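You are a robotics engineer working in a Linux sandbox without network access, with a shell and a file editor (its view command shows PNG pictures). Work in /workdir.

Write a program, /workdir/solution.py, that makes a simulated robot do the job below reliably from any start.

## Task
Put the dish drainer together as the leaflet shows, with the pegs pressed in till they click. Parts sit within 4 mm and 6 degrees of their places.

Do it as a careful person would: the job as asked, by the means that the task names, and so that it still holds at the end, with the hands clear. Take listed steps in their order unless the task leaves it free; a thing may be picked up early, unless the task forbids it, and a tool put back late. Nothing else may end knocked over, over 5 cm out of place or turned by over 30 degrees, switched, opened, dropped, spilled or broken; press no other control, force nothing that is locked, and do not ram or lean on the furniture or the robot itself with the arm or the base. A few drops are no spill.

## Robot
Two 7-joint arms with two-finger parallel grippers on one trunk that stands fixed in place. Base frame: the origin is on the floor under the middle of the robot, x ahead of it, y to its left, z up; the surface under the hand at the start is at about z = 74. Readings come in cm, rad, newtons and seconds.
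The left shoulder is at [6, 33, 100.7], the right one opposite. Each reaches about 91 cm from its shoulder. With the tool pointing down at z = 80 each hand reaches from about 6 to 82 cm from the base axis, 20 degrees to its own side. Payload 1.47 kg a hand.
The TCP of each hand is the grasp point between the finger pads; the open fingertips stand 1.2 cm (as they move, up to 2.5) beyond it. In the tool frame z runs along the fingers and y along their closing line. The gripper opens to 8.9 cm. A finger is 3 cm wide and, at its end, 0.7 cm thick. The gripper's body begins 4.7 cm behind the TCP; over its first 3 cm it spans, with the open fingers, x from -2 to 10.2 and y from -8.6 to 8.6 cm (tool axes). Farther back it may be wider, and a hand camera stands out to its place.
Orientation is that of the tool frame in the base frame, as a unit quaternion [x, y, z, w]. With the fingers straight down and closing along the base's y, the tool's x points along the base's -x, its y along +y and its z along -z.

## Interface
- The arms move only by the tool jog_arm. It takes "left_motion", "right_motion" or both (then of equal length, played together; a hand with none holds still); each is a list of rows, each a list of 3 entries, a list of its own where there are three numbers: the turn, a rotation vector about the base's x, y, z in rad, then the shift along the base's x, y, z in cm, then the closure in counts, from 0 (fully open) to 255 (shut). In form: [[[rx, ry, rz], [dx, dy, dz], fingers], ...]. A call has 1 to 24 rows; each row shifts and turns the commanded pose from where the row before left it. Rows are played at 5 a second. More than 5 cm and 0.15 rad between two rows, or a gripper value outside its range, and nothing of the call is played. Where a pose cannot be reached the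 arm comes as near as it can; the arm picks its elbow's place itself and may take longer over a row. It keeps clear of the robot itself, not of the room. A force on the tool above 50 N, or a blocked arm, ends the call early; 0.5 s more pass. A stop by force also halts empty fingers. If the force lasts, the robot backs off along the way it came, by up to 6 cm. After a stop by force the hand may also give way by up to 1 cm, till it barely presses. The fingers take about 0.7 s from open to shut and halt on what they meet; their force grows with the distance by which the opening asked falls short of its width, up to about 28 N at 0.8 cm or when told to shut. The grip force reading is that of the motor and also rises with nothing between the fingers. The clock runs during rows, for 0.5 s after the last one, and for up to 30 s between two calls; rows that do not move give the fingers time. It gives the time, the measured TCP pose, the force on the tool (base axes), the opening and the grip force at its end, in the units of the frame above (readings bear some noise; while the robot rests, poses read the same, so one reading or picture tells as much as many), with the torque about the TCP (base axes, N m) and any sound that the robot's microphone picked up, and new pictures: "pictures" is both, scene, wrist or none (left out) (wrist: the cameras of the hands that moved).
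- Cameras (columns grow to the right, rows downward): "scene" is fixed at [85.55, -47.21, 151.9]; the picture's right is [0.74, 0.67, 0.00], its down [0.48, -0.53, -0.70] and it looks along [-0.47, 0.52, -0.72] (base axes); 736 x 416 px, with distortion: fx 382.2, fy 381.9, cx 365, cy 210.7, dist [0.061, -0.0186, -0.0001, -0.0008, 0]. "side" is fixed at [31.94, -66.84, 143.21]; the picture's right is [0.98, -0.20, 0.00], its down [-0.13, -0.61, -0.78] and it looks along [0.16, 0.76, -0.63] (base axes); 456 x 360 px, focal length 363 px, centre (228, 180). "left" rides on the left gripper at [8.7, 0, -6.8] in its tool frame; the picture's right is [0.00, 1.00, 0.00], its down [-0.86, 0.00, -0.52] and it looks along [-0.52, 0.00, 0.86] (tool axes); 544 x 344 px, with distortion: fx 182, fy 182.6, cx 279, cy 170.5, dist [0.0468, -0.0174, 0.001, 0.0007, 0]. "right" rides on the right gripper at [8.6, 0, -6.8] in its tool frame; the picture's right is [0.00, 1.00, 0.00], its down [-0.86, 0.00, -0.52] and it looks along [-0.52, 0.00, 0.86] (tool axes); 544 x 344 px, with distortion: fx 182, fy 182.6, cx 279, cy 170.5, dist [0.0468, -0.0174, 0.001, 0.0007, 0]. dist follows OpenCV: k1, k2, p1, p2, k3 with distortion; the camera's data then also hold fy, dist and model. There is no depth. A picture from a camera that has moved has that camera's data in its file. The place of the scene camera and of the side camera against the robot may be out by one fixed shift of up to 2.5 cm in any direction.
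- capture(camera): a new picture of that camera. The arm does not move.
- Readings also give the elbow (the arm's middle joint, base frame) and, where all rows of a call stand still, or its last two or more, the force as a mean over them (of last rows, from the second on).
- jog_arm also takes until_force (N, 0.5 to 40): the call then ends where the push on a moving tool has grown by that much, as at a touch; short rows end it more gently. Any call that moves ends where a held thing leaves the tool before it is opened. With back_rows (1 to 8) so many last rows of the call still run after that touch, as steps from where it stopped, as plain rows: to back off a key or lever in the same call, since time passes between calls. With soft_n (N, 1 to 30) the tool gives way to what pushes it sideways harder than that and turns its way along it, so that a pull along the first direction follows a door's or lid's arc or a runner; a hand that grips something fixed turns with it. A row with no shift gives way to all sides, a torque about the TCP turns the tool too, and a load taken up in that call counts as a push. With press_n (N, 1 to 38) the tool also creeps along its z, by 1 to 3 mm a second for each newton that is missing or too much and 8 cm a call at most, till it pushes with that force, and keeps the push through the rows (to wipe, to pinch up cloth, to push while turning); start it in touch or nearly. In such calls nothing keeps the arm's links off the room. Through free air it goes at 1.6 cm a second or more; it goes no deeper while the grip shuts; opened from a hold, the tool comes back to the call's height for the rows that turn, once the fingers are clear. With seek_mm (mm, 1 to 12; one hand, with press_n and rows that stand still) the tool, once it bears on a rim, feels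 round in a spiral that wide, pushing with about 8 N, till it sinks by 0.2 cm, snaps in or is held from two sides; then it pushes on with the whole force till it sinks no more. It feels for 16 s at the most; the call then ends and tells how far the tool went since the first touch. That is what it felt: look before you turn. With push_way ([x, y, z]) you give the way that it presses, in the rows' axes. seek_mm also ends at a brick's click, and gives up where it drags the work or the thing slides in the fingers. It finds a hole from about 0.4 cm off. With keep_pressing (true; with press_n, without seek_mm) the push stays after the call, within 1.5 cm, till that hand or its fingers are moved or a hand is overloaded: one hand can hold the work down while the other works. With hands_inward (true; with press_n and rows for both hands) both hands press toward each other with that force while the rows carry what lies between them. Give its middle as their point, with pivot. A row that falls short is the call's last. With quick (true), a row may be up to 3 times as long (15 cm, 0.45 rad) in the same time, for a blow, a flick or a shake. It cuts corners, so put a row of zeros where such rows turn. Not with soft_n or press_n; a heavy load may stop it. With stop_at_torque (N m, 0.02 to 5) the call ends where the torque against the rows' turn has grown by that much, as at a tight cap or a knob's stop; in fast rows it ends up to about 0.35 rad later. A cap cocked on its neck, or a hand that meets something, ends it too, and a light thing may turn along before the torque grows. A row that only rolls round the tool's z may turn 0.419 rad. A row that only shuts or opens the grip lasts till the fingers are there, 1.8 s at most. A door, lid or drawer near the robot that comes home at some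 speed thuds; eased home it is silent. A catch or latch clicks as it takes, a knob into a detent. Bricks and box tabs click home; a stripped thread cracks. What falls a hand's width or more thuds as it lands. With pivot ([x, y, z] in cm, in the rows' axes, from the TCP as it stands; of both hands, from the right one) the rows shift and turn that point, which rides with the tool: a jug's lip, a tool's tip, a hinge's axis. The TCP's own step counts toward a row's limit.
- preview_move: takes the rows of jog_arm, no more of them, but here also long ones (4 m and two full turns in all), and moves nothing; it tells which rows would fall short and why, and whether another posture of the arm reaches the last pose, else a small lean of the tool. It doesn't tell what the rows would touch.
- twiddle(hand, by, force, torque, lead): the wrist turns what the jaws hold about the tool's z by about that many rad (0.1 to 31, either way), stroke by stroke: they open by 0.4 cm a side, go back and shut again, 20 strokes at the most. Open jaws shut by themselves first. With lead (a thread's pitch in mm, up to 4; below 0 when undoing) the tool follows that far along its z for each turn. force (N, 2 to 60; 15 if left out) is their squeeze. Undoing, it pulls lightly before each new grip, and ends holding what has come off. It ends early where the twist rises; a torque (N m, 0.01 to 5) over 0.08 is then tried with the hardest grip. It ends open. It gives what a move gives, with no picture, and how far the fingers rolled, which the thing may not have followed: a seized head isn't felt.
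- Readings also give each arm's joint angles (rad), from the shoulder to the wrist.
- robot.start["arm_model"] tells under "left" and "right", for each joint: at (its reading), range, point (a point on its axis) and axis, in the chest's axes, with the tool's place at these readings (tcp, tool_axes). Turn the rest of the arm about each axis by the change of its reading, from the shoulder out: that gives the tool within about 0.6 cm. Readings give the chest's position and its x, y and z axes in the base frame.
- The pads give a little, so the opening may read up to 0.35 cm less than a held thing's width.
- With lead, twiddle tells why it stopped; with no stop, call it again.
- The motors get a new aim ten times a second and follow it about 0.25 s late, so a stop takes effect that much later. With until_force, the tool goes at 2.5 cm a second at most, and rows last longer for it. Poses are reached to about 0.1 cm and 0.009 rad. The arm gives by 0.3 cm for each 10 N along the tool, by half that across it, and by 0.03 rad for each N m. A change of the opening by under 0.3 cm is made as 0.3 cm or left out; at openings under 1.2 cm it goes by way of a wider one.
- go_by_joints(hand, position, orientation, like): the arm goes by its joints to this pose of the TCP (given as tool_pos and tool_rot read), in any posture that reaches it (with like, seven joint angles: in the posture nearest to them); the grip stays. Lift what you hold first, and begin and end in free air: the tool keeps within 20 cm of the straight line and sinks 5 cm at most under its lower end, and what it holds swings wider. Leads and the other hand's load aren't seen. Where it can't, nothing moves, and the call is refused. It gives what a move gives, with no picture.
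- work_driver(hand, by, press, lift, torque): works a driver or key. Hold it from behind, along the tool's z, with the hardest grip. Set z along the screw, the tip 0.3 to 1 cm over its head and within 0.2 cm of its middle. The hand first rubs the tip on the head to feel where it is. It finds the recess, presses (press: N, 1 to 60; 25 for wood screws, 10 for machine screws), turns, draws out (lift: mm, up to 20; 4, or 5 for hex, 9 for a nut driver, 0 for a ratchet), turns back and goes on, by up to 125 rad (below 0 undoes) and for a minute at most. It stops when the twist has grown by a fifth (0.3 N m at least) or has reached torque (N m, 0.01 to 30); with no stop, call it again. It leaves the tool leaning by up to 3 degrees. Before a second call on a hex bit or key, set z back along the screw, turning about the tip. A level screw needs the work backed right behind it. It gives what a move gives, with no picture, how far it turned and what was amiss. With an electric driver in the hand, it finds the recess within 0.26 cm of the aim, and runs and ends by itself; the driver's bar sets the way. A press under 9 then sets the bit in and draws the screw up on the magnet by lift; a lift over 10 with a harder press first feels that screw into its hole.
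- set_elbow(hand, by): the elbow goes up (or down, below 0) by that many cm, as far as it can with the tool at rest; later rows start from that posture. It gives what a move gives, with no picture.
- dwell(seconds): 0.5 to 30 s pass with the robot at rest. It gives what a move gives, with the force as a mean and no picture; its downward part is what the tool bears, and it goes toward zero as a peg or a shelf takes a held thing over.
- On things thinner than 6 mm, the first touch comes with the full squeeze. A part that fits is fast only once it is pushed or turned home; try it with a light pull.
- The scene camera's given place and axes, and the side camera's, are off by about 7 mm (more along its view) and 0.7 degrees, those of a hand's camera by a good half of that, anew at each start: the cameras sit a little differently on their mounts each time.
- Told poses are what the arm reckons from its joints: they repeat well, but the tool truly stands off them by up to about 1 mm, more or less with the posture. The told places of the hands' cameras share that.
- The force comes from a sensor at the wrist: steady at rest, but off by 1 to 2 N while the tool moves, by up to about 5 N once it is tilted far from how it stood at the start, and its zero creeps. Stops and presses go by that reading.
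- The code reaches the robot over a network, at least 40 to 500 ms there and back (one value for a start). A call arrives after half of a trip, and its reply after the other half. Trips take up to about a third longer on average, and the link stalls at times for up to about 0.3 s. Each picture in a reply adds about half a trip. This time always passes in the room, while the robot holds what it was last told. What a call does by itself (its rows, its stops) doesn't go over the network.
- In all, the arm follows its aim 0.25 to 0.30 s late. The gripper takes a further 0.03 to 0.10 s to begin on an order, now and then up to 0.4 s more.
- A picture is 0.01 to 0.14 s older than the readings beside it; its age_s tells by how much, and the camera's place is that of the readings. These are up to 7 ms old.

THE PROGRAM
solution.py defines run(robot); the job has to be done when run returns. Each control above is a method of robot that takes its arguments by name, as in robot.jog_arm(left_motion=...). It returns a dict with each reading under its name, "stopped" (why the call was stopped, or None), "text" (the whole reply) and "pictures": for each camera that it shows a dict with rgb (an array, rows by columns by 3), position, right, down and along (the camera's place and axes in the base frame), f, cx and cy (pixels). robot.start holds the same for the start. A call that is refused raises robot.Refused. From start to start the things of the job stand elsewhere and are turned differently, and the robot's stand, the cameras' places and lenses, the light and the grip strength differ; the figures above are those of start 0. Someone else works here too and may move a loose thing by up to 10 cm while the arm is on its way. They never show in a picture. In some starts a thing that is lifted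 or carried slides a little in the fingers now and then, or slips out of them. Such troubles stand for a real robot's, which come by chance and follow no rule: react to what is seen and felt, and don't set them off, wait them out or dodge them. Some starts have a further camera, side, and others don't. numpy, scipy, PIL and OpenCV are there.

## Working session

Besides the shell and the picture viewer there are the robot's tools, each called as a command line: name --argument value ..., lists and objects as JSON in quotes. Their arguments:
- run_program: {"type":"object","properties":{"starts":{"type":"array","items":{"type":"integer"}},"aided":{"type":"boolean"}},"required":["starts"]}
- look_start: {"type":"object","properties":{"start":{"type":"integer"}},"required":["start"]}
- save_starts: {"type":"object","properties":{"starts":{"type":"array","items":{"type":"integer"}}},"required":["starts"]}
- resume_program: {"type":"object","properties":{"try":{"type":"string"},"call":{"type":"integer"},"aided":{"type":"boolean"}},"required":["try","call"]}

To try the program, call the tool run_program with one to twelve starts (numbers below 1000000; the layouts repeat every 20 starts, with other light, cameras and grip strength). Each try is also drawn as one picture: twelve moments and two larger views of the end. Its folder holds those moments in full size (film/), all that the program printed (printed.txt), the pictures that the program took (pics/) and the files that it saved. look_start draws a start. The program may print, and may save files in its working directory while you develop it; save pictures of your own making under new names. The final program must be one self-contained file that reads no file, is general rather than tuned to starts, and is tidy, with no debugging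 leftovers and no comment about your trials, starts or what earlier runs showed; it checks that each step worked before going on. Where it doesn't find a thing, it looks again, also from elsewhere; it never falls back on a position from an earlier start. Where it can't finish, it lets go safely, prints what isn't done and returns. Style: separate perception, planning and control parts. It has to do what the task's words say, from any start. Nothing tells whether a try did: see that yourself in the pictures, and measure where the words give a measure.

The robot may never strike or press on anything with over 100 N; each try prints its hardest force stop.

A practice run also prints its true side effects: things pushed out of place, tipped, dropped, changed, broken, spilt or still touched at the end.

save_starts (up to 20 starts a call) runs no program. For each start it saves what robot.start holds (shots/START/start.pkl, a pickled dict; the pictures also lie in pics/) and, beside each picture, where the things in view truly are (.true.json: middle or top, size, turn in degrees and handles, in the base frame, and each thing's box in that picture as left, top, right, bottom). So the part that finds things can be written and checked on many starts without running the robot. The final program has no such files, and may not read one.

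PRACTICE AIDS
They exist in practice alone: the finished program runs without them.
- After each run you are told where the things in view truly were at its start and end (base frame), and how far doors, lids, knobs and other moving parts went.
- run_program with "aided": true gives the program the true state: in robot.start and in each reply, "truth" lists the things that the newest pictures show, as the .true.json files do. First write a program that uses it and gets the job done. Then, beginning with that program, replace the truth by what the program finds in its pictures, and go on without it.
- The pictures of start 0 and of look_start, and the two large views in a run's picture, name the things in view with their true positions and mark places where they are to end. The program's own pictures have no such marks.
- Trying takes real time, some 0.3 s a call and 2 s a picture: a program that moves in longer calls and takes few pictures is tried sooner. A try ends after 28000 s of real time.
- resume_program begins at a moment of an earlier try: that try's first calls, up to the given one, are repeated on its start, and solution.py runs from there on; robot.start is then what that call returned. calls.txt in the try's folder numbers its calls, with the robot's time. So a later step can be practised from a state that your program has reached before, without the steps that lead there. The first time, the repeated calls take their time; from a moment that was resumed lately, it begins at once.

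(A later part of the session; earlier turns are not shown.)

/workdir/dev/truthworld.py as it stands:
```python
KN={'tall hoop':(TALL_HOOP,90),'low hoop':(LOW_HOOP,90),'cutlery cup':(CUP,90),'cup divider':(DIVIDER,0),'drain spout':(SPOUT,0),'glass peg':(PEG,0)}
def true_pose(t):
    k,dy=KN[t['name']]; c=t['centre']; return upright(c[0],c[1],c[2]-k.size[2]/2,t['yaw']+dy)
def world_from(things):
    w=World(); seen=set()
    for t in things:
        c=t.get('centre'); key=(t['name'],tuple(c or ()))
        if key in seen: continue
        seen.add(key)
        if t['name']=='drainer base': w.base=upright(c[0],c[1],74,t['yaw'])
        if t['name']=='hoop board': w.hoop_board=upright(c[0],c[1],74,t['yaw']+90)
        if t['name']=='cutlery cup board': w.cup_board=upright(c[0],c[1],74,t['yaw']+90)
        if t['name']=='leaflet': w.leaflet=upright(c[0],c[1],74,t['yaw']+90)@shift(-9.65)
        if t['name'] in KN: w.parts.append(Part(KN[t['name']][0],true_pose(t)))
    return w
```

```bash
cd /workdir; ls; wc -l src/*; cat build.sh; ls dev; ls runs 2>/dev/null | tail -20
```

```text
build.sh
dev
pics
runs
shots
solution.py
src
start0
tr.py
   113 src/a_geom.py
   294 src/b_kit.py
   685 src/c_perception.py
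   680 src/d_plan.py
   189 src/e_control.py
   603 src/f_job.py
  2564 total
#!/bin/bash
cd /workdir
if [ "$1" = final ]; then cat src/*.py | grep -v '#DBG' > solution.py; else cat src/*.py dev/truthworld.py $1 dev/hooks.py > solution.py; fi
python3 -c "import solution" && wc -l solution.py
b1.py
b2.py
b3.py
b4.py
ba0.py
c1.py
c2.py
callno.py
cover.py
ed.py
endtilt.py
exp1.py
exp2.py
exp3.py
exp4.py
exp5.py
exp6.py
fall.py
gen.py
hooks.py
idx.py
lg.sh
lib0.py
m1.py
mech.py
mkover.py
mksearch.py
mont.py
moved.py
o1.py
o2.py
o3.py
o4.py
o5.py
off.py
over.pkl
plotw.py
probe.py
q1.py
q2.py
q3.py
rect.py
s1.py
s2.py
search.pkl
sh.py
t1.py
t2.py
t3.py
t4.py
t5.py
t6.py
t7.py
t8.py
t9.py
truthworld.py
w1.py
w2.py
w3.py
why.py
022_start41
022_start81
022_start86
022_start89
023_start125
024_start125
025_start109
025_start125
025_start146
025_start22
025_start41
025_start44
025_start63
025_start89
026_start44
027_start20
027_start21
027_start28
027_start47
028_start47
```

```bash
cd /workdir; cat src/e_control.py
```

```text
# ========================================================================================= control

ROWS_PER_CALL = 24
ROWS_PER_LEG = 12           # of a way through the air; the elbow is checked after each leg
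SHUT = 255
GRIP_TOLERANCE = 0.22       # between the opening and the width of what is held


class Trouble(Exception):
    """A step didn't work out; the text says how."""


class Slip(Trouble):
    """A part has got away, near a known place."""

    def __init__(self, text, place):
        super().__init__(text)
        self.place = place


class Link:
    """The robot and its latest readings."""

    def __init__(self, robot):
        self.robot, self.readings, self.arms = robot, robot.start, []

    def call(self, control, **arguments):
        """Returns why the call was stopped, or None."""
        try:
            self.readings = getattr(self.robot, control)(**arguments)
        except self.robot.Refused as refusal:
            raise Trouble(f"the robot refused a move: {refusal}")
        dbg_call(self, control, arguments)  #DBG
        for arm in self.arms:
            if arm.load and arm.opening < arm.hold.width - GRIP_TOLERANCE:
                lost, arm.load = arm.load, None
                raise Slip(f"the {lost.name} slipped out of the fingers", carry(arm.pose @ arm.held, lost.middle))
        return self.readings["stopped"]


class Arm(Kinematics):
    """One arm with its gripper and its camera."""

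    def __init__(self, link, hand):
        super().__init__(link.robot.start, hand)
        self.link, self.hand = link, hand
        self.camera = Camera()
        self.closure = 0
        self.load, self.hold = None, None       # the Kind of part that the hand holds, and its Hold
        self.parked = False
        link.arms.append(self)

    def reading(self, name):
        return np.array(self.link.readings[f"{self.hand}_{name}"], float)

    @property
    def other(self):
        return next(arm for arm in self.link.arms if arm is not self)

    @property
    def pose(self):
        return frame(Rotation.from_quat(self.reading("tool_rot")).as_matrix(), self.reading("tool_pos"))

    @property
    def joints(self):
        return self.reading("joint angles")

    @property
    def opening(self):
        return float(self.reading("opening"))

    @property
    def held(self):
        """The load's pose in the tool frame."""
        return inv(self.hold.tool_in_part)

    @property
    def body(self):
        return hand_body(self.opening, self.load, self.load and self.held)

    def jog(self, steps, **options):
        """Plays (turn, shift) steps. Returns why they were stopped, or None."""
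        rows = [[np.asarray(swing, float).tolist(), np.asarray(step, float).tolist(), self.closure] for swing, step in steps]
        for first in range(0, len(rows), ROWS_PER_CALL):
            stopped = self.link.call("jog_arm", **{f"{self.hand}_motion": rows[first:first + ROWS_PER_CALL]}, **options)
            if stopped:
                return stopped
        return None

    def follow(self, poses, **options):
        poses = straight(self.pose, poses[0]) + poses[1:] if poses else poses
        return self.jog([(rotvec(b @ inv(a)), b[:3, 3] - a[:3, 3]) for a, b in zip([self.pose] + poses, poses)], **options)

    def slide(self, vector, step=4.5, **options):
        """Shifts the tool without turning it."""
        count = max(1, math.ceil(norm(vector) / step))
        return self.jog([(np.zeros(3), np.asarray(vector) / count)] * count, **options)

    def wait(self, rows=1, **options):
        return self.jog([(np.zeros(3), np.zeros(3))] * rows, **options)

    def raise_elbow(self, terrain):
        """The arm lets its elbow sink sideways as the tool tilts; this brings it up again, away from the things on the table."""
        if abs(self.joints[2]) > 0.5 and terrain.lift(self.pose, self.body) == 0:
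            self.link.call("set_elbow", hand=self.hand, by=30)

    def untwist(self, terrain):
        """The shoulder and the wrist can slip into mirrored postures, close to their limits; this brings them out."""
        if max(abs(self.joints[[2, 4]])) > 1.8:
            joints = self.upper_arm_upright(self.pose[:3, 3])
            pose = self.forward(joints)[0]
            self.follow([terrain.cruise(self, self.pose, self.body)])
            self.slide((pose - self.pose)[:3, 3])
            dbg('  UNTWIST', self.hand, self.joints, gap(self.pose, pose))  #DBG
            self.link.call("go_by_joints", hand=self.hand, position=pose[:3, 3].tolist(),
                           orientation=Rotation.from_matrix(pose[:3, :3]).as_quat().tolist(), like=joints.tolist())
            dbg('  UNTWISTED', self.joints)  #DBG

    def travel(self, goal, terrain):
        """Goes to the goal over the terrain, feeling its way on the last stretch down. True if it got there."""
        body, self.parked = self.body, False
        for _ in range(3):
            self.raise_elbow(terrain)
            poses = route(self, terrain, self.pose, self.joints, goal, body)
            for first in range(0, len(poses), ROWS_PER_LEG):
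                leg = poses[first:first + ROWS_PER_LEG]
                if self.follow(leg) or gap(self.pose, leg[-1]) > 3:
                    break
                self.raise_elbow(terrain)
            above = self.pose
            if norm((above - goal)[:2, 3]) > 3 or angle_between(above, goal) > 8:
                sidestep = np.array([3, 5 * self.side, 1])      # away from the trunk and from the other arm
                if terrain.lift(shift(*sidestep) @ self.pose, body) == 0:
                    self.slide(sidestep)
                continue
            if gap(above, goal) > 0.3 and self.follow(straight(above, goal, 1.5), until_force=6):
                self.follow(straight(self.pose, above))
                raise Trouble(f"the {self.hand} hand met something on its way down")
            if gap(self.pose, goal) < 0.4 and angle_between(self.pose, goal) < 1.5:
                return True
        dbg('  short', self.hand, goal[:3, 3], self.pose[:3, 3], angle_between(self.pose, goal), self.joints)  #DBG
        return False

    def settle(self, goal, point=(0, 0, 0), tolerance=0.035):
        """Brings a point of the tool frame exactly over where it is at the goal. False if something is in the way."""
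        for _ in range(3):
            if angle_between(self.pose, goal) < 0.45 and gap(self.pose, goal) < 1.0:
                break
            if self.follow(straight(self.pose, goal, 0.8), until_force=5):
                return False
        for _ in range(6):
            error = carry(goal, point) - carry(self.pose, point)
            if norm(error[:2]) < tolerance:
                break
            if self.slide(error + (0.15 * UP if norm(error) < 0.13 else 0), until_force=5):
                return False
        return True

    def feel_down(self, depth, force=3.0, step=0.2):
        """Sinks by `depth`, or till the tool meets something. True if it met something."""
        return self.slide(-depth * UP, step, until_force=force) is not None

    def seek(self):
        """Feels round on a rim for the way in."""
        self.wait(2, press_n=9, seek_mm=5, push_way=(-UP).tolist())

    def open_to(self, opening):
        self.load = None
        self.closure = int(np.clip(round(SHUT * (1 - opening / FULL_OPENING)), 0, SHUT))
        self.wait()

    def grip(self, kind, hold, opening):
        """Shuts the fingers on a part; if they don't meet it as they should, they go back to `opening`."""
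        self.open_to(0)
        dbg(' grip', self.opening, self.reading('gripper_force'), self.reading('contact_force'))  #DBG
        if abs(self.opening - hold.width) > GRIP_TOLERANCE:
            self.open_to(opening)
            raise Trouble(f"the fingers missed the {kind.name}")
        self.load, self.hold = kind, hold

    def back_off(self, distance):
        self.slide(-distance * self.pose[:3, 2], 1.5)

    def look(self):
        picture = self.link.robot.capture(camera=self.hand)["pictures"][self.hand]
        dbg_shot(self, picture)  #DBG
        return View(picture, self.pose, self.opening, self.camera)
```

```bash
cd /workdir; cat src/f_job.py
```

```text
# ========================================================================================= the job

def facing_like(pose, earlier):
    """A rectangle's pose, turned half round if that is more like its earlier one."""
    return pose if earlier is None or angle_between(pose, earlier) < 90 else pose @ turn("z", 180)


class Lookout:
    """Takes the hands' cameras to where they can see, and keeps the world up to date."""
    # For the left hand, and mirrored for the right: the place looked at, the camera's azimuth and its slant.
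    OVERVIEWS = [[((50, 33), 0, -10), ((58, 3), 0, -20), ((48, 20), -90, -5)],
                 [((45, 45), 20, 0), ((48, 8), -45, -10), ((66, 18), 0, -25)]]

    def __init__(self, world, arms):
        self.world, self.arms = world, arms
        self.hints = []             # places where missing parts were last known to be
        self.disagreement = None    # between the working hand's and the watching hand's camera on where the base is

    def park(self, arm):
        if not arm.parked:
            arm.travel(shift(24, 52 * arm.side, self.world.table + 34) @ tool_down(45 * arm.side), Terrain(self.world))
            arm.parked = True

    def go(self, arm, goal):
        """Moves one arm, after the other has made room."""
        terrain = Terrain(self.world)
        self.park(arm.other)
        arm.untwist(terrain)
        return arm.travel(goal, terrain)

    def tour(self, arm, poses):
        if poses and angle_between(arm.pose, poses[-1]) < angle_between(arm.pose, poses[0]):
            poses = poses[::-1]
        views = []
        for pose in poses:
            self.go(arm, pose)
            views.append(arm.look())
        return views

    def around(self, arm, targets, distance, count, slants=(20,)):
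        return self.tour(arm, viewpoints(arm, Terrain(self.world), arm.body, targets, distance, count, slants))

    def nearest(self, point):
        return min(self.arms.values(), key=lambda arm: norm(arm.shoulder[:2] - point[:2]))

    def missing(self):
        """The kinds of which a part is neither known to be on the table nor in a hand."""
        known = [part.kind for part in self.world.parts] + [arm.load for arm in self.arms.values()]
        kinds = [kind for kind, _ in STEPS]
        return [kind for kind in dict.fromkeys(kinds) if known.count(kind) < kinds.count(kind)]

    def survey(self):
        """Finds the base, the boards, the leaflet and the loose parts anew."""
        world = self.world
        world.unknown = LEAFLET_HEIGHT
        base, boards = self.overview()
        self.hints += [part.centre for part in world.parts if part.seat is None and not part.in_holder]
        world.parts, world.unknown = world.seated(), PARTS_HEIGHT
        world.move_base(facing_like(base, world.base))
        arms = list(self.arms.values())[::-1]
        for arm in arms:
            if not arm.camera.calibrated:
                self.calibrate(arm)
            elif arm is arms[0]:
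                tag('rebase')  #DBG
                self.measure_base(arm, self.around(arm, [carry(world.base, (0, 0, 2))], 24, 3), (1.5, 1.0, 0.5, 0.25))
            for board in boards:
                if self.nearest(board[:3, 3]) is arm:
                    self.inspect_board(arm, board)
        if world.hoop_board is None or world.cup_board is None:
            raise Trouble("the two boards couldn't be told apart")
        world.unknown = 0
        dbg_world(world)  #DBG

    def overview(self):
        """The rough poses of the base and of the boards."""
        world, views = self.world, []
        for spots in self.OVERVIEWS:
            tag('over')  #DBG
            for arm in self.arms.values():
                poses = [looking_at((x, y * arm.side, world.table), 46, azimuth * arm.side, off) for (x, y), azimuth, off in spots]
                views += self.tour(arm, [Terrain(world).hover(pose, arm.body) for pose in poses])
                learn_table([view for view in views if view.camera is arm.camera], world.table)
            survey = Survey(views, world.table, *WORK_AREA, 1.0, 22)
            bases, boards = find_rectangles(survey, "base", BASE_HALF, 2, 1), find_rectangles(survey, "wood", BOARD_HALF, 1, 2)
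            world.leaflet = find_leaflet(views, world.table)
            if bases and len(boards) == 2 and world.leaflet is not None:
                break
        if not bases or len(boards) < 2:
            raise Trouble("the base and the two boards weren't all found")
        return bases[0], boards

    def calibrate(self, arm):
        world, views = self.world, []
        for count in (7, 5):
            tag('calib')  #DBG
            views += self.around(arm, carry(world.base, [(5, 0, 2), (-5, 0, 2)]), 22, count, (20, 45, -8))
            base = calibrate(views, orient_base(views, world.base))
            if base is not None:
                world.move_base(base)
                return
        raise Trouble(f"the {arm.hand} camera couldn't be calibrated on the base")

    def inspect_board(self, arm, board):
        """Measures a board, tells which of the two it is, and finds its parts."""
        world = self.world
        tag('board')  #DBG
        views = self.around(arm, [carry(board, (0, 0, 3))], 32, 5, (15, 25))
        fit = fit_board(views, board)
        dbg('board', fit.matched, fit.sought, fit.pose[:3, 3], yaw_of(fit.pose))  #DBG
        if fit.share < 0.4:
            raise Trouble("a board isn't where it was")
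        board = world.flat(fit.pose)
        if world.cup_board is None:
            ways = [pose for pose in (board, board @ turn("z", 180)) if len(parts_in_holders(views, pose, [PEG], PEG_HOLDERS)) > 1]
        else:
            ways = [facing_like(board, world.cup_board)] if gap(board, world.cup_board) < 15 else []
        if not ways:
            world.hoop_board = board
            world.parts += parts_in_holders(views, board, HOOPS, HOOP_SLOTS)
            return
        world.cup_board = board = ways[0]
        world.parts += parts_in_holders(views, board, [PEG], PEG_HOLDERS) + parts_in_holders(views, board, [DIVIDER], [DIVIDER_SLOT])
        for kind in (CUP, SPOUT):
            fit = find_free(views, world, kind, board[:2, 3], 27) if kind in self.missing() else None
            if fit and (kind is SPOUT or mouth_contrast(views, fit.pose, None) > 0):
                world.parts.append(Part(kind, fit.pose))

    def check_holders(self, views, spot):
        """Finds the parts that have dropped back into the holders near a place."""
        world = self.world
        for kinds, holder in world.empty_holders():
            kinds = [kind for kind in kinds if kind in self.missing()]
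            for part in parts_in_holders(views, holder, kinds, [np.eye(4)]) if kinds and norm((holder[:3, 3] - spot)[:2]) < 14 else ():
                fit = fit_upright(views, part.kind, part.pose, world.part_cloud())
                dbg_part(' in holder', part, fit)  #DBG
                if fit.share > 0.55 and fit.matched > 30:
                    world.parts.append(replace(part, pose=fit.pose))

    def search_near(self, spot, distance=27):
        """Looks about a place on the table for the parts that are missing, however they lie."""
        world = self.world
        spot = np.r_[np.clip(spot[:2], (32, -66), (72, 66)), world.table + 2]
        world.unknown = PARTS_HEIGHT
        tag('search')  #DBG
        views = self.around(self.nearest(spot), [spot], distance, 6, (15, 35))
        if norm(spot - world.base[:3, 3]) < 22:
            self.measure_base(self.nearest(spot), views, (1.5, 1.0, 0.5, 0.25))
        self.check_holders(views, spot)
        for kind in sorted(self.missing(), key=lambda kind: -np.prod(kind.size)):
            while kind in self.missing() and len(views) > 2:
                fit = find_anyhow(views, world, kind, spot, 22)
                if fit.share < 0.5:
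                    break
                centre = carry(fit.pose, kind.middle)
                tag('close')  #DBG
                close = self.around(self.nearest(centre), [centre], 20, 6, (45, 20))
                fit = find_anyhow(close + views * (len(close) < 4), world, kind, centre, 10)
                if fit.share < (0.62 if kind.shade == "green" else 0.72) or fit.matched < 60:
                    break
                world.add_found(kind, fit.pose)
        world.unknown = 0

    def search(self, needed):
        """Looks for missing parts at the hinted places; then over the table, piece by piece, till none of the needed kind is missing."""
        start = (self.hints or [self.world.base[:3, 3]])[-1]
        while self.hints and self.missing():
            self.search_near(self.hints.pop())
        self.hints = []
        for spot in sorted(grid((38, 60), range(-60, 61, 24)), key=lambda spot: norm(spot - start[:2])):
            if needed in self.missing():
                self.search_near(spot, 30 if abs(spot[1]) < 50 else 38)

    def measure_part(self, part, views):
        """Updates a loose part's pose from close views."""
        world, kind = self.world, part.kind
        if part.seat is not None:
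            return
        if part.in_holder:
            fit = fit_upright(views, kind, part.pose, world.part_cloud([part]))
        else:
            views = [view.without(world.lookalikes(kind, [part])) for view in views]
            fit = fit_free(views, world, kind, part.pose, world.obstacles([part]), (0.6, 0.3) if part.astray else (1.2, 0.6, 0.3))
        dbg_part(' part', part, fit)  #DBG
        latest = part_marks(views[-1], kind, fit.pose, 0.25, world.obstacles([part]), -1 if part.astray else kind.size[2] - 3)
        gone = latest.sought > 60 and latest.matched(fit.pose) < 0.1 * latest.sought
        dbg('   latest', latest.matched(fit.pose), latest.sought)  #DBG
        if gone or fit.share < 0.38 or fit.matched < 11:
            raise Trouble(f"the {kind.name} isn't where it was")
        part.pose = world.rested(kind, fit.pose) if part.astray else fit.pose

    def fit_base(self, arm, views, reaches=(1.0, 0.5, 0.25)):
        """The base's Fit in some views, in which the arm's load may be in the way."""
        world, load = self.world, arm.load and carry(arm.held, arm.load.cloud)
        return fit_base(views, world.base, world.free_bores(), world.part_cloud(), load, reaches)

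    def measure_base(self, arm, views, reaches=(1.0, 0.5, 0.25)):
        world, fit = self.world, self.fit_base(arm, views, reaches)
        dbg(' base', D['tag'], fit.matched, fit.sought, (inv(world.base) @ fit.pose)[:3, 3], round(yaw_of(inv(world.base) @ fit.pose), 2), fit.doubt[2:], dbg_base(fit.pose))  #DBG
        if fit.share < 0.45 or fit.matched < 15:
            raise Trouble("the base isn't where it was")
        world.move_base(fit.pose)

    def post_watcher(self, arm):
        """Brings the other hand's camera to where it sees the arm's load from the side, if there is such a place."""
        terrain, self.disagreement = Terrain(self.world), None
        pose = watching(arm.other, terrain, arm, carry(arm.pose @ arm.held, arm.load.middle))
        dbg(' watcher', None if pose is None else (pose[:3, 3], round(180 - tilt_of(pose))))  #DBG
        if pose is not None:
            arm.other.travel(pose, terrain)

    def side_views(self, arm):
        """What the other hand's camera sees of the arm's work, if it is watching. It also notices if the base has been pushed."""
        world = self.world
        if arm.other.parked:
            return []
        view = arm.other.look().without_hand(arm.pose, gripper_boxes(arm.opening))
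        view.tool = arm.pose
        if self.disagreement is not None:
            view = view.moved(self.disagreement)
        fit = self.fit_base(arm, [view])
        dbg('  side base', fit.matched, fit.sought, (inv(world.base) @ fit.pose)[:3, 3], dbg_base(fit.pose))  #DBG
        if fit.share > 0.5 and fit.matched > 30:
            if self.disagreement is None:
                self.disagreement = world.base @ inv(fit.pose)
                return [view.moved(self.disagreement)]
            if norm(carry(fit.pose, BORES) - carry(world.base, BORES), axis=1).max() > 0.15:
                world.move_base(fit.pose)
        return [view]

    def measure_load(self, arm, own, others=()):
        """Updates how the part sits in the hand."""
        world, kind, into_tool = self.world, arm.load, inv(arm.pose)
        others = [view.without(world.lookalikes(kind)).moved(into_tool) for view in others]
        fit = fit_in_hand(own.moved(into_tool), others, kind, arm.held, arm.hold.pivot(kind), carry(into_tool, world.obstacles()))
        dbg_held(arm, fit)  #DBG
        arm.hold = replace(arm.hold, tool_in_part=inv(fit.pose))

    def measure_offered(self, giver, views):
        """The pose of the giver's load as the other hand's camera sees it."""
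        kind, pose = giver.load, giver.pose @ giver.held
        views = [view.without_hand(giver.pose, gripper_boxes(giver.opening)) for view in views]
        pivot = giver.hold.pivot(kind)
        fits = [fit_part(views, kind, pose, pivot, (0.02, 0.02, 0.02, 0.2, 0.2, 0.2), (0.5, 0.3, 0.2))]
        if fits[0].share < 0.75:
            changes = [np.eye(4), turn("y", 15), turn("y", -15)] + [turn("x", roll) for roll in range(-80, 81, 10) if kind in HOOPS]
            fits += [fit_part(views, kind, pose @ pivot @ change @ inv(pivot), pivot, (0.15, 0.15, 0.03, 0.7, 0.2, 0.7), (1.3, 0.8, 0.5, 0.3, 0.2))
                     for change in changes]
        fit = max(fits, key=lambda fit: fit.matched * fit.share)
        dbg(' offered', len(views), fit.matched, fit.sought, len(fits), offset_between(kind, fit.pose, pose), brief(kind, fit.pose))  #DBG
        if fit.share < 0.45 or fit.matched < 12:
            raise Trouble(f"the {kind.name} can't be made out in the {giver.hand} hand")
        giver.hold = replace(giver.hold, tool_in_part=inv(fit.pose) @ giver.pose)
        return fit.pose

    def standing(self, part, views):
        """A fitted part's pose if the views show it in its seat, else None."""
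        kind, world = part.kind, self.world
        views = [view.without(world.lookalikes(kind, [part])) for view in views] if kind in HOOPS else views
        above = {PEG: 1.7, DIVIDER: 8.3, SPOUT: -1}.get(kind, 2.0)
        lean = 0.03 if kind in (*HOOPS, SPOUT) else 0.01
        fit = fit_part(views, kind, part.pose, shift(z=1), (lean, lean, 0.01, 0.1, 0.1, 0.15), (0.6, 0.3, 0.2), world.obstacles([part]), above)
        dbg_part(' stands ' + kind.name, part, fit)  #DBG
        offset = carry(fit.pose, kind.middle) - part.centre
        return fit.pose if fit.share > 0.55 and fit.matched > 15 and norm(offset[:2]) < 0.5 and offset[2] < 0.4 else None

    def confirm(self, arm, part, views):
        """A fitted part's pose as the views show it, or else a look from all round. If it isn't in its seat, it counts as lost."""
        pose = self.standing(part, views)
        if pose is None:
            tag('again')  #DBG
            pose = self.standing(part, self.around(arm, [part.centre], 20, 4, (20, 40)))
< truncated lines 274-283 >
...ag('end')  #DBG
        views = self.around(arm, carry(world.base, [(7, 0, 5), (-5, 0, 5)]), 26, 6, (20, 40))
        self.measure_base(arm, views)
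        for part in world.seated():
            self.confirm(self.nearest(part.centre), part, views)


class Job:
    """Fits the parts one by one, checking each, and looks again when something goes wrong."""
    MOST_SETBACKS, MOST_ACTIONS = 8, 80     # for one step
    INNER_PECKS = ring(0.15, 0, 8)[[0, 4, 2, 6, 1, 5, 3, 7], :2]
    OUTER_PECKS = ring(0.28, 0, 8)[:, :2]

    def __init__(self, robot):
        self.link = Link(robot)
        self.arms = {hand: Arm(self.link, hand) for hand in ("left", "right")}
        self.world = World()
        self.planner = Planner(self.world, self.arms)
        self.lookout = Lookout(self.world, self.arms)
        self.surveyed = False

    def run(self):
        world, planner = self.world, self.planner
        actions, fewest, finished = 0, len(STEPS), False
        while not finished and actions < self.MOST_ACTIONS and planner.setbacks < self.MOST_SETBACKS:
            actions += 1
            try:
                self.catch_up()
                if world.open_steps():
                    self.advance(*world.open_steps()[0])
                else:
                    self.lookout.inspect_drainer()
                    finished = True
            except Slip as slip:
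                print(f"Searching, as {slip}.")
                dbg_trouble(self, slip)  #DBG
                self.lookout.hints.append(slip.place)
            except Trouble as trouble:
                print(f"Looking again, as {trouble}.")
                dbg_trouble(self, trouble)  #DBG
                self.surveyed = False
                planner.setbacks += 1
            if len(world.open_steps()) < fewest:
                actions, fewest, planner.setbacks = 0, len(world.open_steps()), 0
        self.finish()

    def catch_up(self):
        """Brings what is known of the table up to date."""
        if not self.surveyed:
            self.lookout.survey()
            self.surveyed = True
        if self.world.open_steps():
            self.lookout.search(self.world.open_steps()[0][0])

    def finish(self):
        """Frees and clears the hands, and tells what is left undone."""
        for action, arm in itertools.product((self.put_away, self.lookout.park), self.arms.values()):
            try:
                action(arm)
            except Trouble as trouble:
                print(f"While clearing the hands, {trouble}.")
        undone = [kind.name for kind, _ in self.world.open_steps()]
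        print("Not fitted: " + ", ".join(undone) if undone else "All parts are fitted.")

    def advance(self, kind, seat):
        """Takes the next action toward one of the leaflet's steps."""
        arm = next((arm for arm in self.arms.values() if arm.load), None)
        if arm is None:
            return self.fetch(kind, seat)
        if arm.load is not kind:
            return self.put_away(arm)
        target = self.planner.best_target(arm, alike(kind, self.world.base @ seat)) if arm.hold.fitting else None
        if target is None:
            return self.hand_over(arm, seat)
        return self.insert(arm, inv(self.world.base) @ target)

    def fetch(self, kind, seat):
        """Takes up a part for the seat, or clears something out of its way."""
        if not self.world.loose(kind):
            raise Trouble(f"the {kind.name} wasn't found")
        move = self.planner.next_move(kind, seat)
        if move is None:
            raise Trouble(f"the {kind.name} can't be brought to its place")
        part, plan = move
        self.take(part, plan)
        if plan.target is not None:
            self.put_down(plan.arm, plan.target)

    def take(self, part, plan):
        """Picks the part up."""
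        arm, hold, kind, lookout = plan.arm, plan.hold, part.kind, self.lookout
        dbg_step(self, part, plan)  #DBG
        views = []
        if part.astray or part.seat is None and kind in (CUP, SPOUT, DIVIDER):
            tag('see')  #DBG
            views = lookout.around(arm, [part.centre], 17, 3, (30,))
            lookout.measure_part(part, views)

        def before(distance):
            return shift(*(distance * hold.way(part.pose))) @ part.pose @ hold.tool_in_part

        terrain, body = Terrain(self.world), hand_body(plan.opening)
        clear = next((distance for distance in range(4, 20) if terrain.lift(before(distance), body) == 0), 20)
        arm.open_to(plan.opening)
        if not lookout.go(arm, before(clear)):
            raise Trouble(f"the hand didn't get to the {kind.name}")
        tag('pre')  #DBG
        views.append(arm.look())
        lookout.measure_part(part, views)
        arm.settle(before(clear), tolerance=0.15)
        on_floor = over_floor(self.world, before(0), hold.width) < 0.3 and not hold.fitting
        try:
            if arm.slide(before(0.5 * on_floor)[:3, 3] - arm.pose[:3, 3], 0.6, until_force=4):
                raise Trouble(f"the hand met something on its way to the {kind.name}")
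            tag('at')  #DBG
            views.append(arm.look())
            lookout.measure_part(part, views)
            arm.settle(before(0.5 * on_floor), tolerance=0.06)
            if on_floor:
                arm.feel_down(1.3, step=0.1)
                dbg(' floor', over_floor(self.world, arm.pose, arm.opening), arm.reading('contact_force'))  #DBG
            seen = inv(arm.pose) @ part.pose
            arm.grip(kind, gripped(hold, seen), plan.opening)
        except Trouble:
            arm.slide(clear * hold.way(part.pose), 1.5)
            raise
        way_out = self.planner.way_out(part, hold) if part.astray else np.zeros(3)
        self.world.parts.remove(part)
        tag('lift')  #DBG
        if way_out.any():
            dbg(' way out', way_out)  #DBG
            arm.slide(way_out, 0.5, until_force=8)
        arm.slide((3.5 if part.seat is None else kind.entry + 2) * UP, 0.7)
        lookout.measure_load(arm, arm.look())

    def hand_over(self, giver, seat):
        """Passes the load to the other hand, which takes it with a better hold; puts it down if that can't be done."""
        kind, planner = giver.load, self.planner
        fitting = {arm: planner.fitting_holds(arm, kind, seat) for arm in self.arms.values()}
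        for _ in range(4):
            plan = planner.hand_over(giver, giver.hold, kind, fitting)
            if plan is None:
                break
            dbg_hand(giver, plan)  #DBG
            try:
                return self.pass_on(giver, plan)
            except Slip:
                raise
            except Trouble as trouble:
                print(f"Offering it anew, as {trouble}.")
                dbg_trouble(self, trouble)  #DBG
                planner.setbacks += 0.5
        self.put_away(giver)

    def pass_on(self, giver, plan):
        kind, taker, hold, lookout, terrain = giver.load, plan.arm, plan.hold, self.lookout, Terrain(self.world)
        tag('give')  #DBG
        lookout.go(giver, plan.target @ giver.hold.tool_in_part)
        taker.open_to(plan.opening)
        expected, views = giver.pose @ giver.held, []
        for pose in taking_views(taker, giver, terrain, expected, hold):
            taker.travel(pose, terrain)
            views.append(taker.look())
        pose = lookout.measure_offered(giver, views)
        if offset_between(kind, pose, expected) > 2 or next(open_beside(giver.hold, kind, [hold], 0.25), None) is None:
            raise Trouble(f"the {kind.name} has shifted in the {giver.hand} hand")
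        try:
            for distance in (4, 0):
                if taker.follow(straight(taker.pose, pose @ hold.tool_in_part @ shift(z=-distance), 0.8), until_force=4):
                    raise Trouble("the hands met")
                tag('take')  #DBG
                views.append(taker.look())
                pose = lookout.measure_offered(giver, views)
            taker.settle(pose @ hold.tool_in_part, tolerance=0.06)
            taker.grip(kind, gripped(hold, inv(taker.pose) @ pose), plan.opening)
        except Trouble:
            taker.back_off(HAND_OVER_WAY)
            raise
        giver.open_to(giver.hold.release)
        giver.back_off(HAND_OVER_WAY)
        tag('taken')  #DBG
        lookout.measure_load(taker, taker.look(), [giver.look().without_hand(taker.pose, gripper_boxes(taker.opening))])

    def let_go(self, arm, part):
        """Leaves the load where it is, as `part`."""
        hold = arm.hold
        arm.open_to(hold.release)
        self.world.parts.append(part)
        arm.slide(5 * hold.way(part.pose), 1.0)

    def slot_in(self, arm, target):
        """Lets the load down into a slot of its board. True if it went in."""
        self.lookout.go(arm, raised(target @ arm.hold.tool_in_part, 3.5))
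        self.lookout.measure_load(arm, arm.look())
        for across in (0, 0.15, -0.15, 0.3, -0.3, 0.45, -0.45):
            arm.slide(0.6 * UP)
            arm.settle(raised(target, 2.3) @ shift(y=across) @ arm.hold.tool_in_part, arm.held[:3, 3])
            arm.feel_down(2.8)
            dbg_in(arm, target, f'slot {across}')  #DBG
            if self.height(arm, target) < 0.7:
                return True
        return False

    def put_down(self, arm, target):
        """Sets the load down on a free spot or in a slot."""
        part = Part(arm.load, target)
        if any(gap(target, slot) < 0.1 for slot in self.planner.slots(arm.load)):
            part.in_holder = self.slot_in(arm, target)
        else:
            self.lookout.go(arm, raised(target @ arm.hold.tool_in_part, 1.5))
            arm.feel_down(3.5)
        self.let_go(arm, part)
        if part.astray:
            self.world.parts.remove(part)
            self.lookout.search_near(part.centre)

    def put_away(self, arm):
        """Frees the hand."""
        if arm.load:
            target = self.planner.resting_place(arm)
            if target is None:
                raise Trouble(f"there is no place to put the {arm.load.name} down")
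            self.put_down(arm, target)

    @staticmethod
    def height(arm, target):
        return (arm.pose @ arm.held)[2, 3] - target[2, 3]

    def peck(self, arm, target, offset, seek):
        """Lets the load down from a little beside the target. True if it went in."""
        kind = arm.load
        if not arm.settle(shift(*offset) @ raised(target, kind.entry + 0.5) @ arm.hold.tool_in_part, arm.held[:3, 3]):
            return False
        arm.feel_down(min(kind.entry + 1.0, 2.9))
        dbg_in(arm, target, offset)  #DBG
        if seek and self.height(arm, target) > kind.entry - 0.6:
            arm.seek()
            dbg_in(arm, target, 'seek')  #DBG
        if kind is DIVIDER and self.height(arm, target) < kind.entry - 1.0:
            arm.feel_down(self.height(arm, target) + 0.5, step=0.4)
            dbg_in(arm, target, 'on')  #DBG
        touch = self.height(arm, target)
        if 0.2 < touch < kind.entry + {PEG: 0.3, SPOUT: -0.8}.get(kind, -0.15):
            arm.feel_down(touch + 0.3, force=8, step=0.15)
            dbg_in(arm, target, 'push')  #DBG
        if kind is PEG:     # it stops short of the target till it is pressed
            return self.height(arm, target) < max(0.8, touch - 0.45)
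        return self.height(arm, target) < 0.55

    def press(self, arm, target):
        """Presses a peg till it clicks."""
        for force in (16, 22, 28):
            arm.feel_down(self.height(arm, target) + 1.0, force=force, step=0.1)
            dbg_in(arm, target, force)  #DBG
            if self.link.readings.get("heard") or self.height(arm, target) < 0.1:
                return
        raise Trouble("the peg didn't click")

    def insert(self, arm, seat):
        """Puts the load into its seat."""
        world, lookout = self.world, self.lookout
        rounds = [[((0, 0), arm.load is CUP)] + [(offset, False) for offset in self.INNER_PECKS],
                  [((0, 0), True)] + [(offset, False) for offset in self.OUTER_PECKS]]
        for pecks in rounds:
            self.aim(arm, seat)
            for offset, seek in pecks:
                if self.peck(arm, world.base @ seat, offset, seek):
                    return self.fasten(arm, seat)
                arm.slide((showing_height(arm.load) - self.height(arm, world.base @ seat)) * UP, 0.7)
                tag('near')  #DBG
                lookout.measure_load(arm, arm.look(), lookout.side_views(arm))
        arm.hold = replace(arm.hold, fitting=False)
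        raise Trouble(f"the {arm.load.name} doesn't go into its seat")

    def aim(self, arm, seat):
        """Measures the base and the load, and brings the load close over its seat, with the other hand watching."""
        world, lookout = self.world, self.lookout
        tag('hover')  #DBG
        views = lookout.tour(arm, [view_of_base(arm, Terrain(world), arm.body, world.base, world.base @ seat @ arm.hold.tool_in_part)])
        lookout.measure_base(arm, views)
        lookout.measure_load(arm, views[0])
        lookout.go(arm, raised(world.base @ seat @ arm.hold.tool_in_part, showing_height(arm.load)))
        tag('near')  #DBG
        lookout.post_watcher(arm)
        views.append(arm.look())
        lookout.measure_base(arm, views)
        lookout.measure_load(arm, views[1], lookout.side_views(arm))

    def fasten(self, arm, seat):
        """Presses the load home where that is needed, lets go, and checks that it stays."""
        world, kind = self.world, arm.load
        if kind is PEG:
            self.press(arm, world.base @ seat)
        part = Part(kind, world.base @ seat, seat)
        self.let_go(arm, part)
        tag('out')  #DBG
        pose, bias = self.lookout.confirm(arm, part, [arm.look(), *self.lookout.side_views(arm)]), 0.0
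        for step in (0.1, 0.1, 0.07, 0.07, 0.05) if kind in HOOPS else ():
            if tilt_of(pose) < 1.6:
                break
            bias -= math.copysign(step, pose[:3, 2] @ part.pose[:3, 1])
            dbg('== straighten', bias)  #DBG
            self.nip(arm, part, carry(part.pose, kind.hold + np.array([0, bias, 0])))
            pose = self.lookout.confirm(arm, part, [arm.look(), *self.lookout.side_views(arm)])

    def nip(self, arm, part, point):
        """Stands up a hoop that leans in its bores: the fingertips close on its bar so as to bring it to `point`."""
        hold, pads = arm.hold, (0, 0, fingertip(part.kind.width) - 1.0)
        tool = frame((part.pose @ hold.tool_in_part)[:3, :3], point) @ inv(shift(*pads))
        above = shift(*(4 * hold.way(part.pose))) @ tool
        arm.open_to(3.0)
        if gap(arm.pose, above) > 3:
            self.lookout.go(arm, above)
        if arm.settle(above, tolerance=0.15) and arm.settle(tool, pads):
            arm.open_to(0)
            arm.open_to(hold.release)
        arm.slide(5.5 * hold.way(part.pose), 1.0)


def run(robot):
    Job(robot).run()
```

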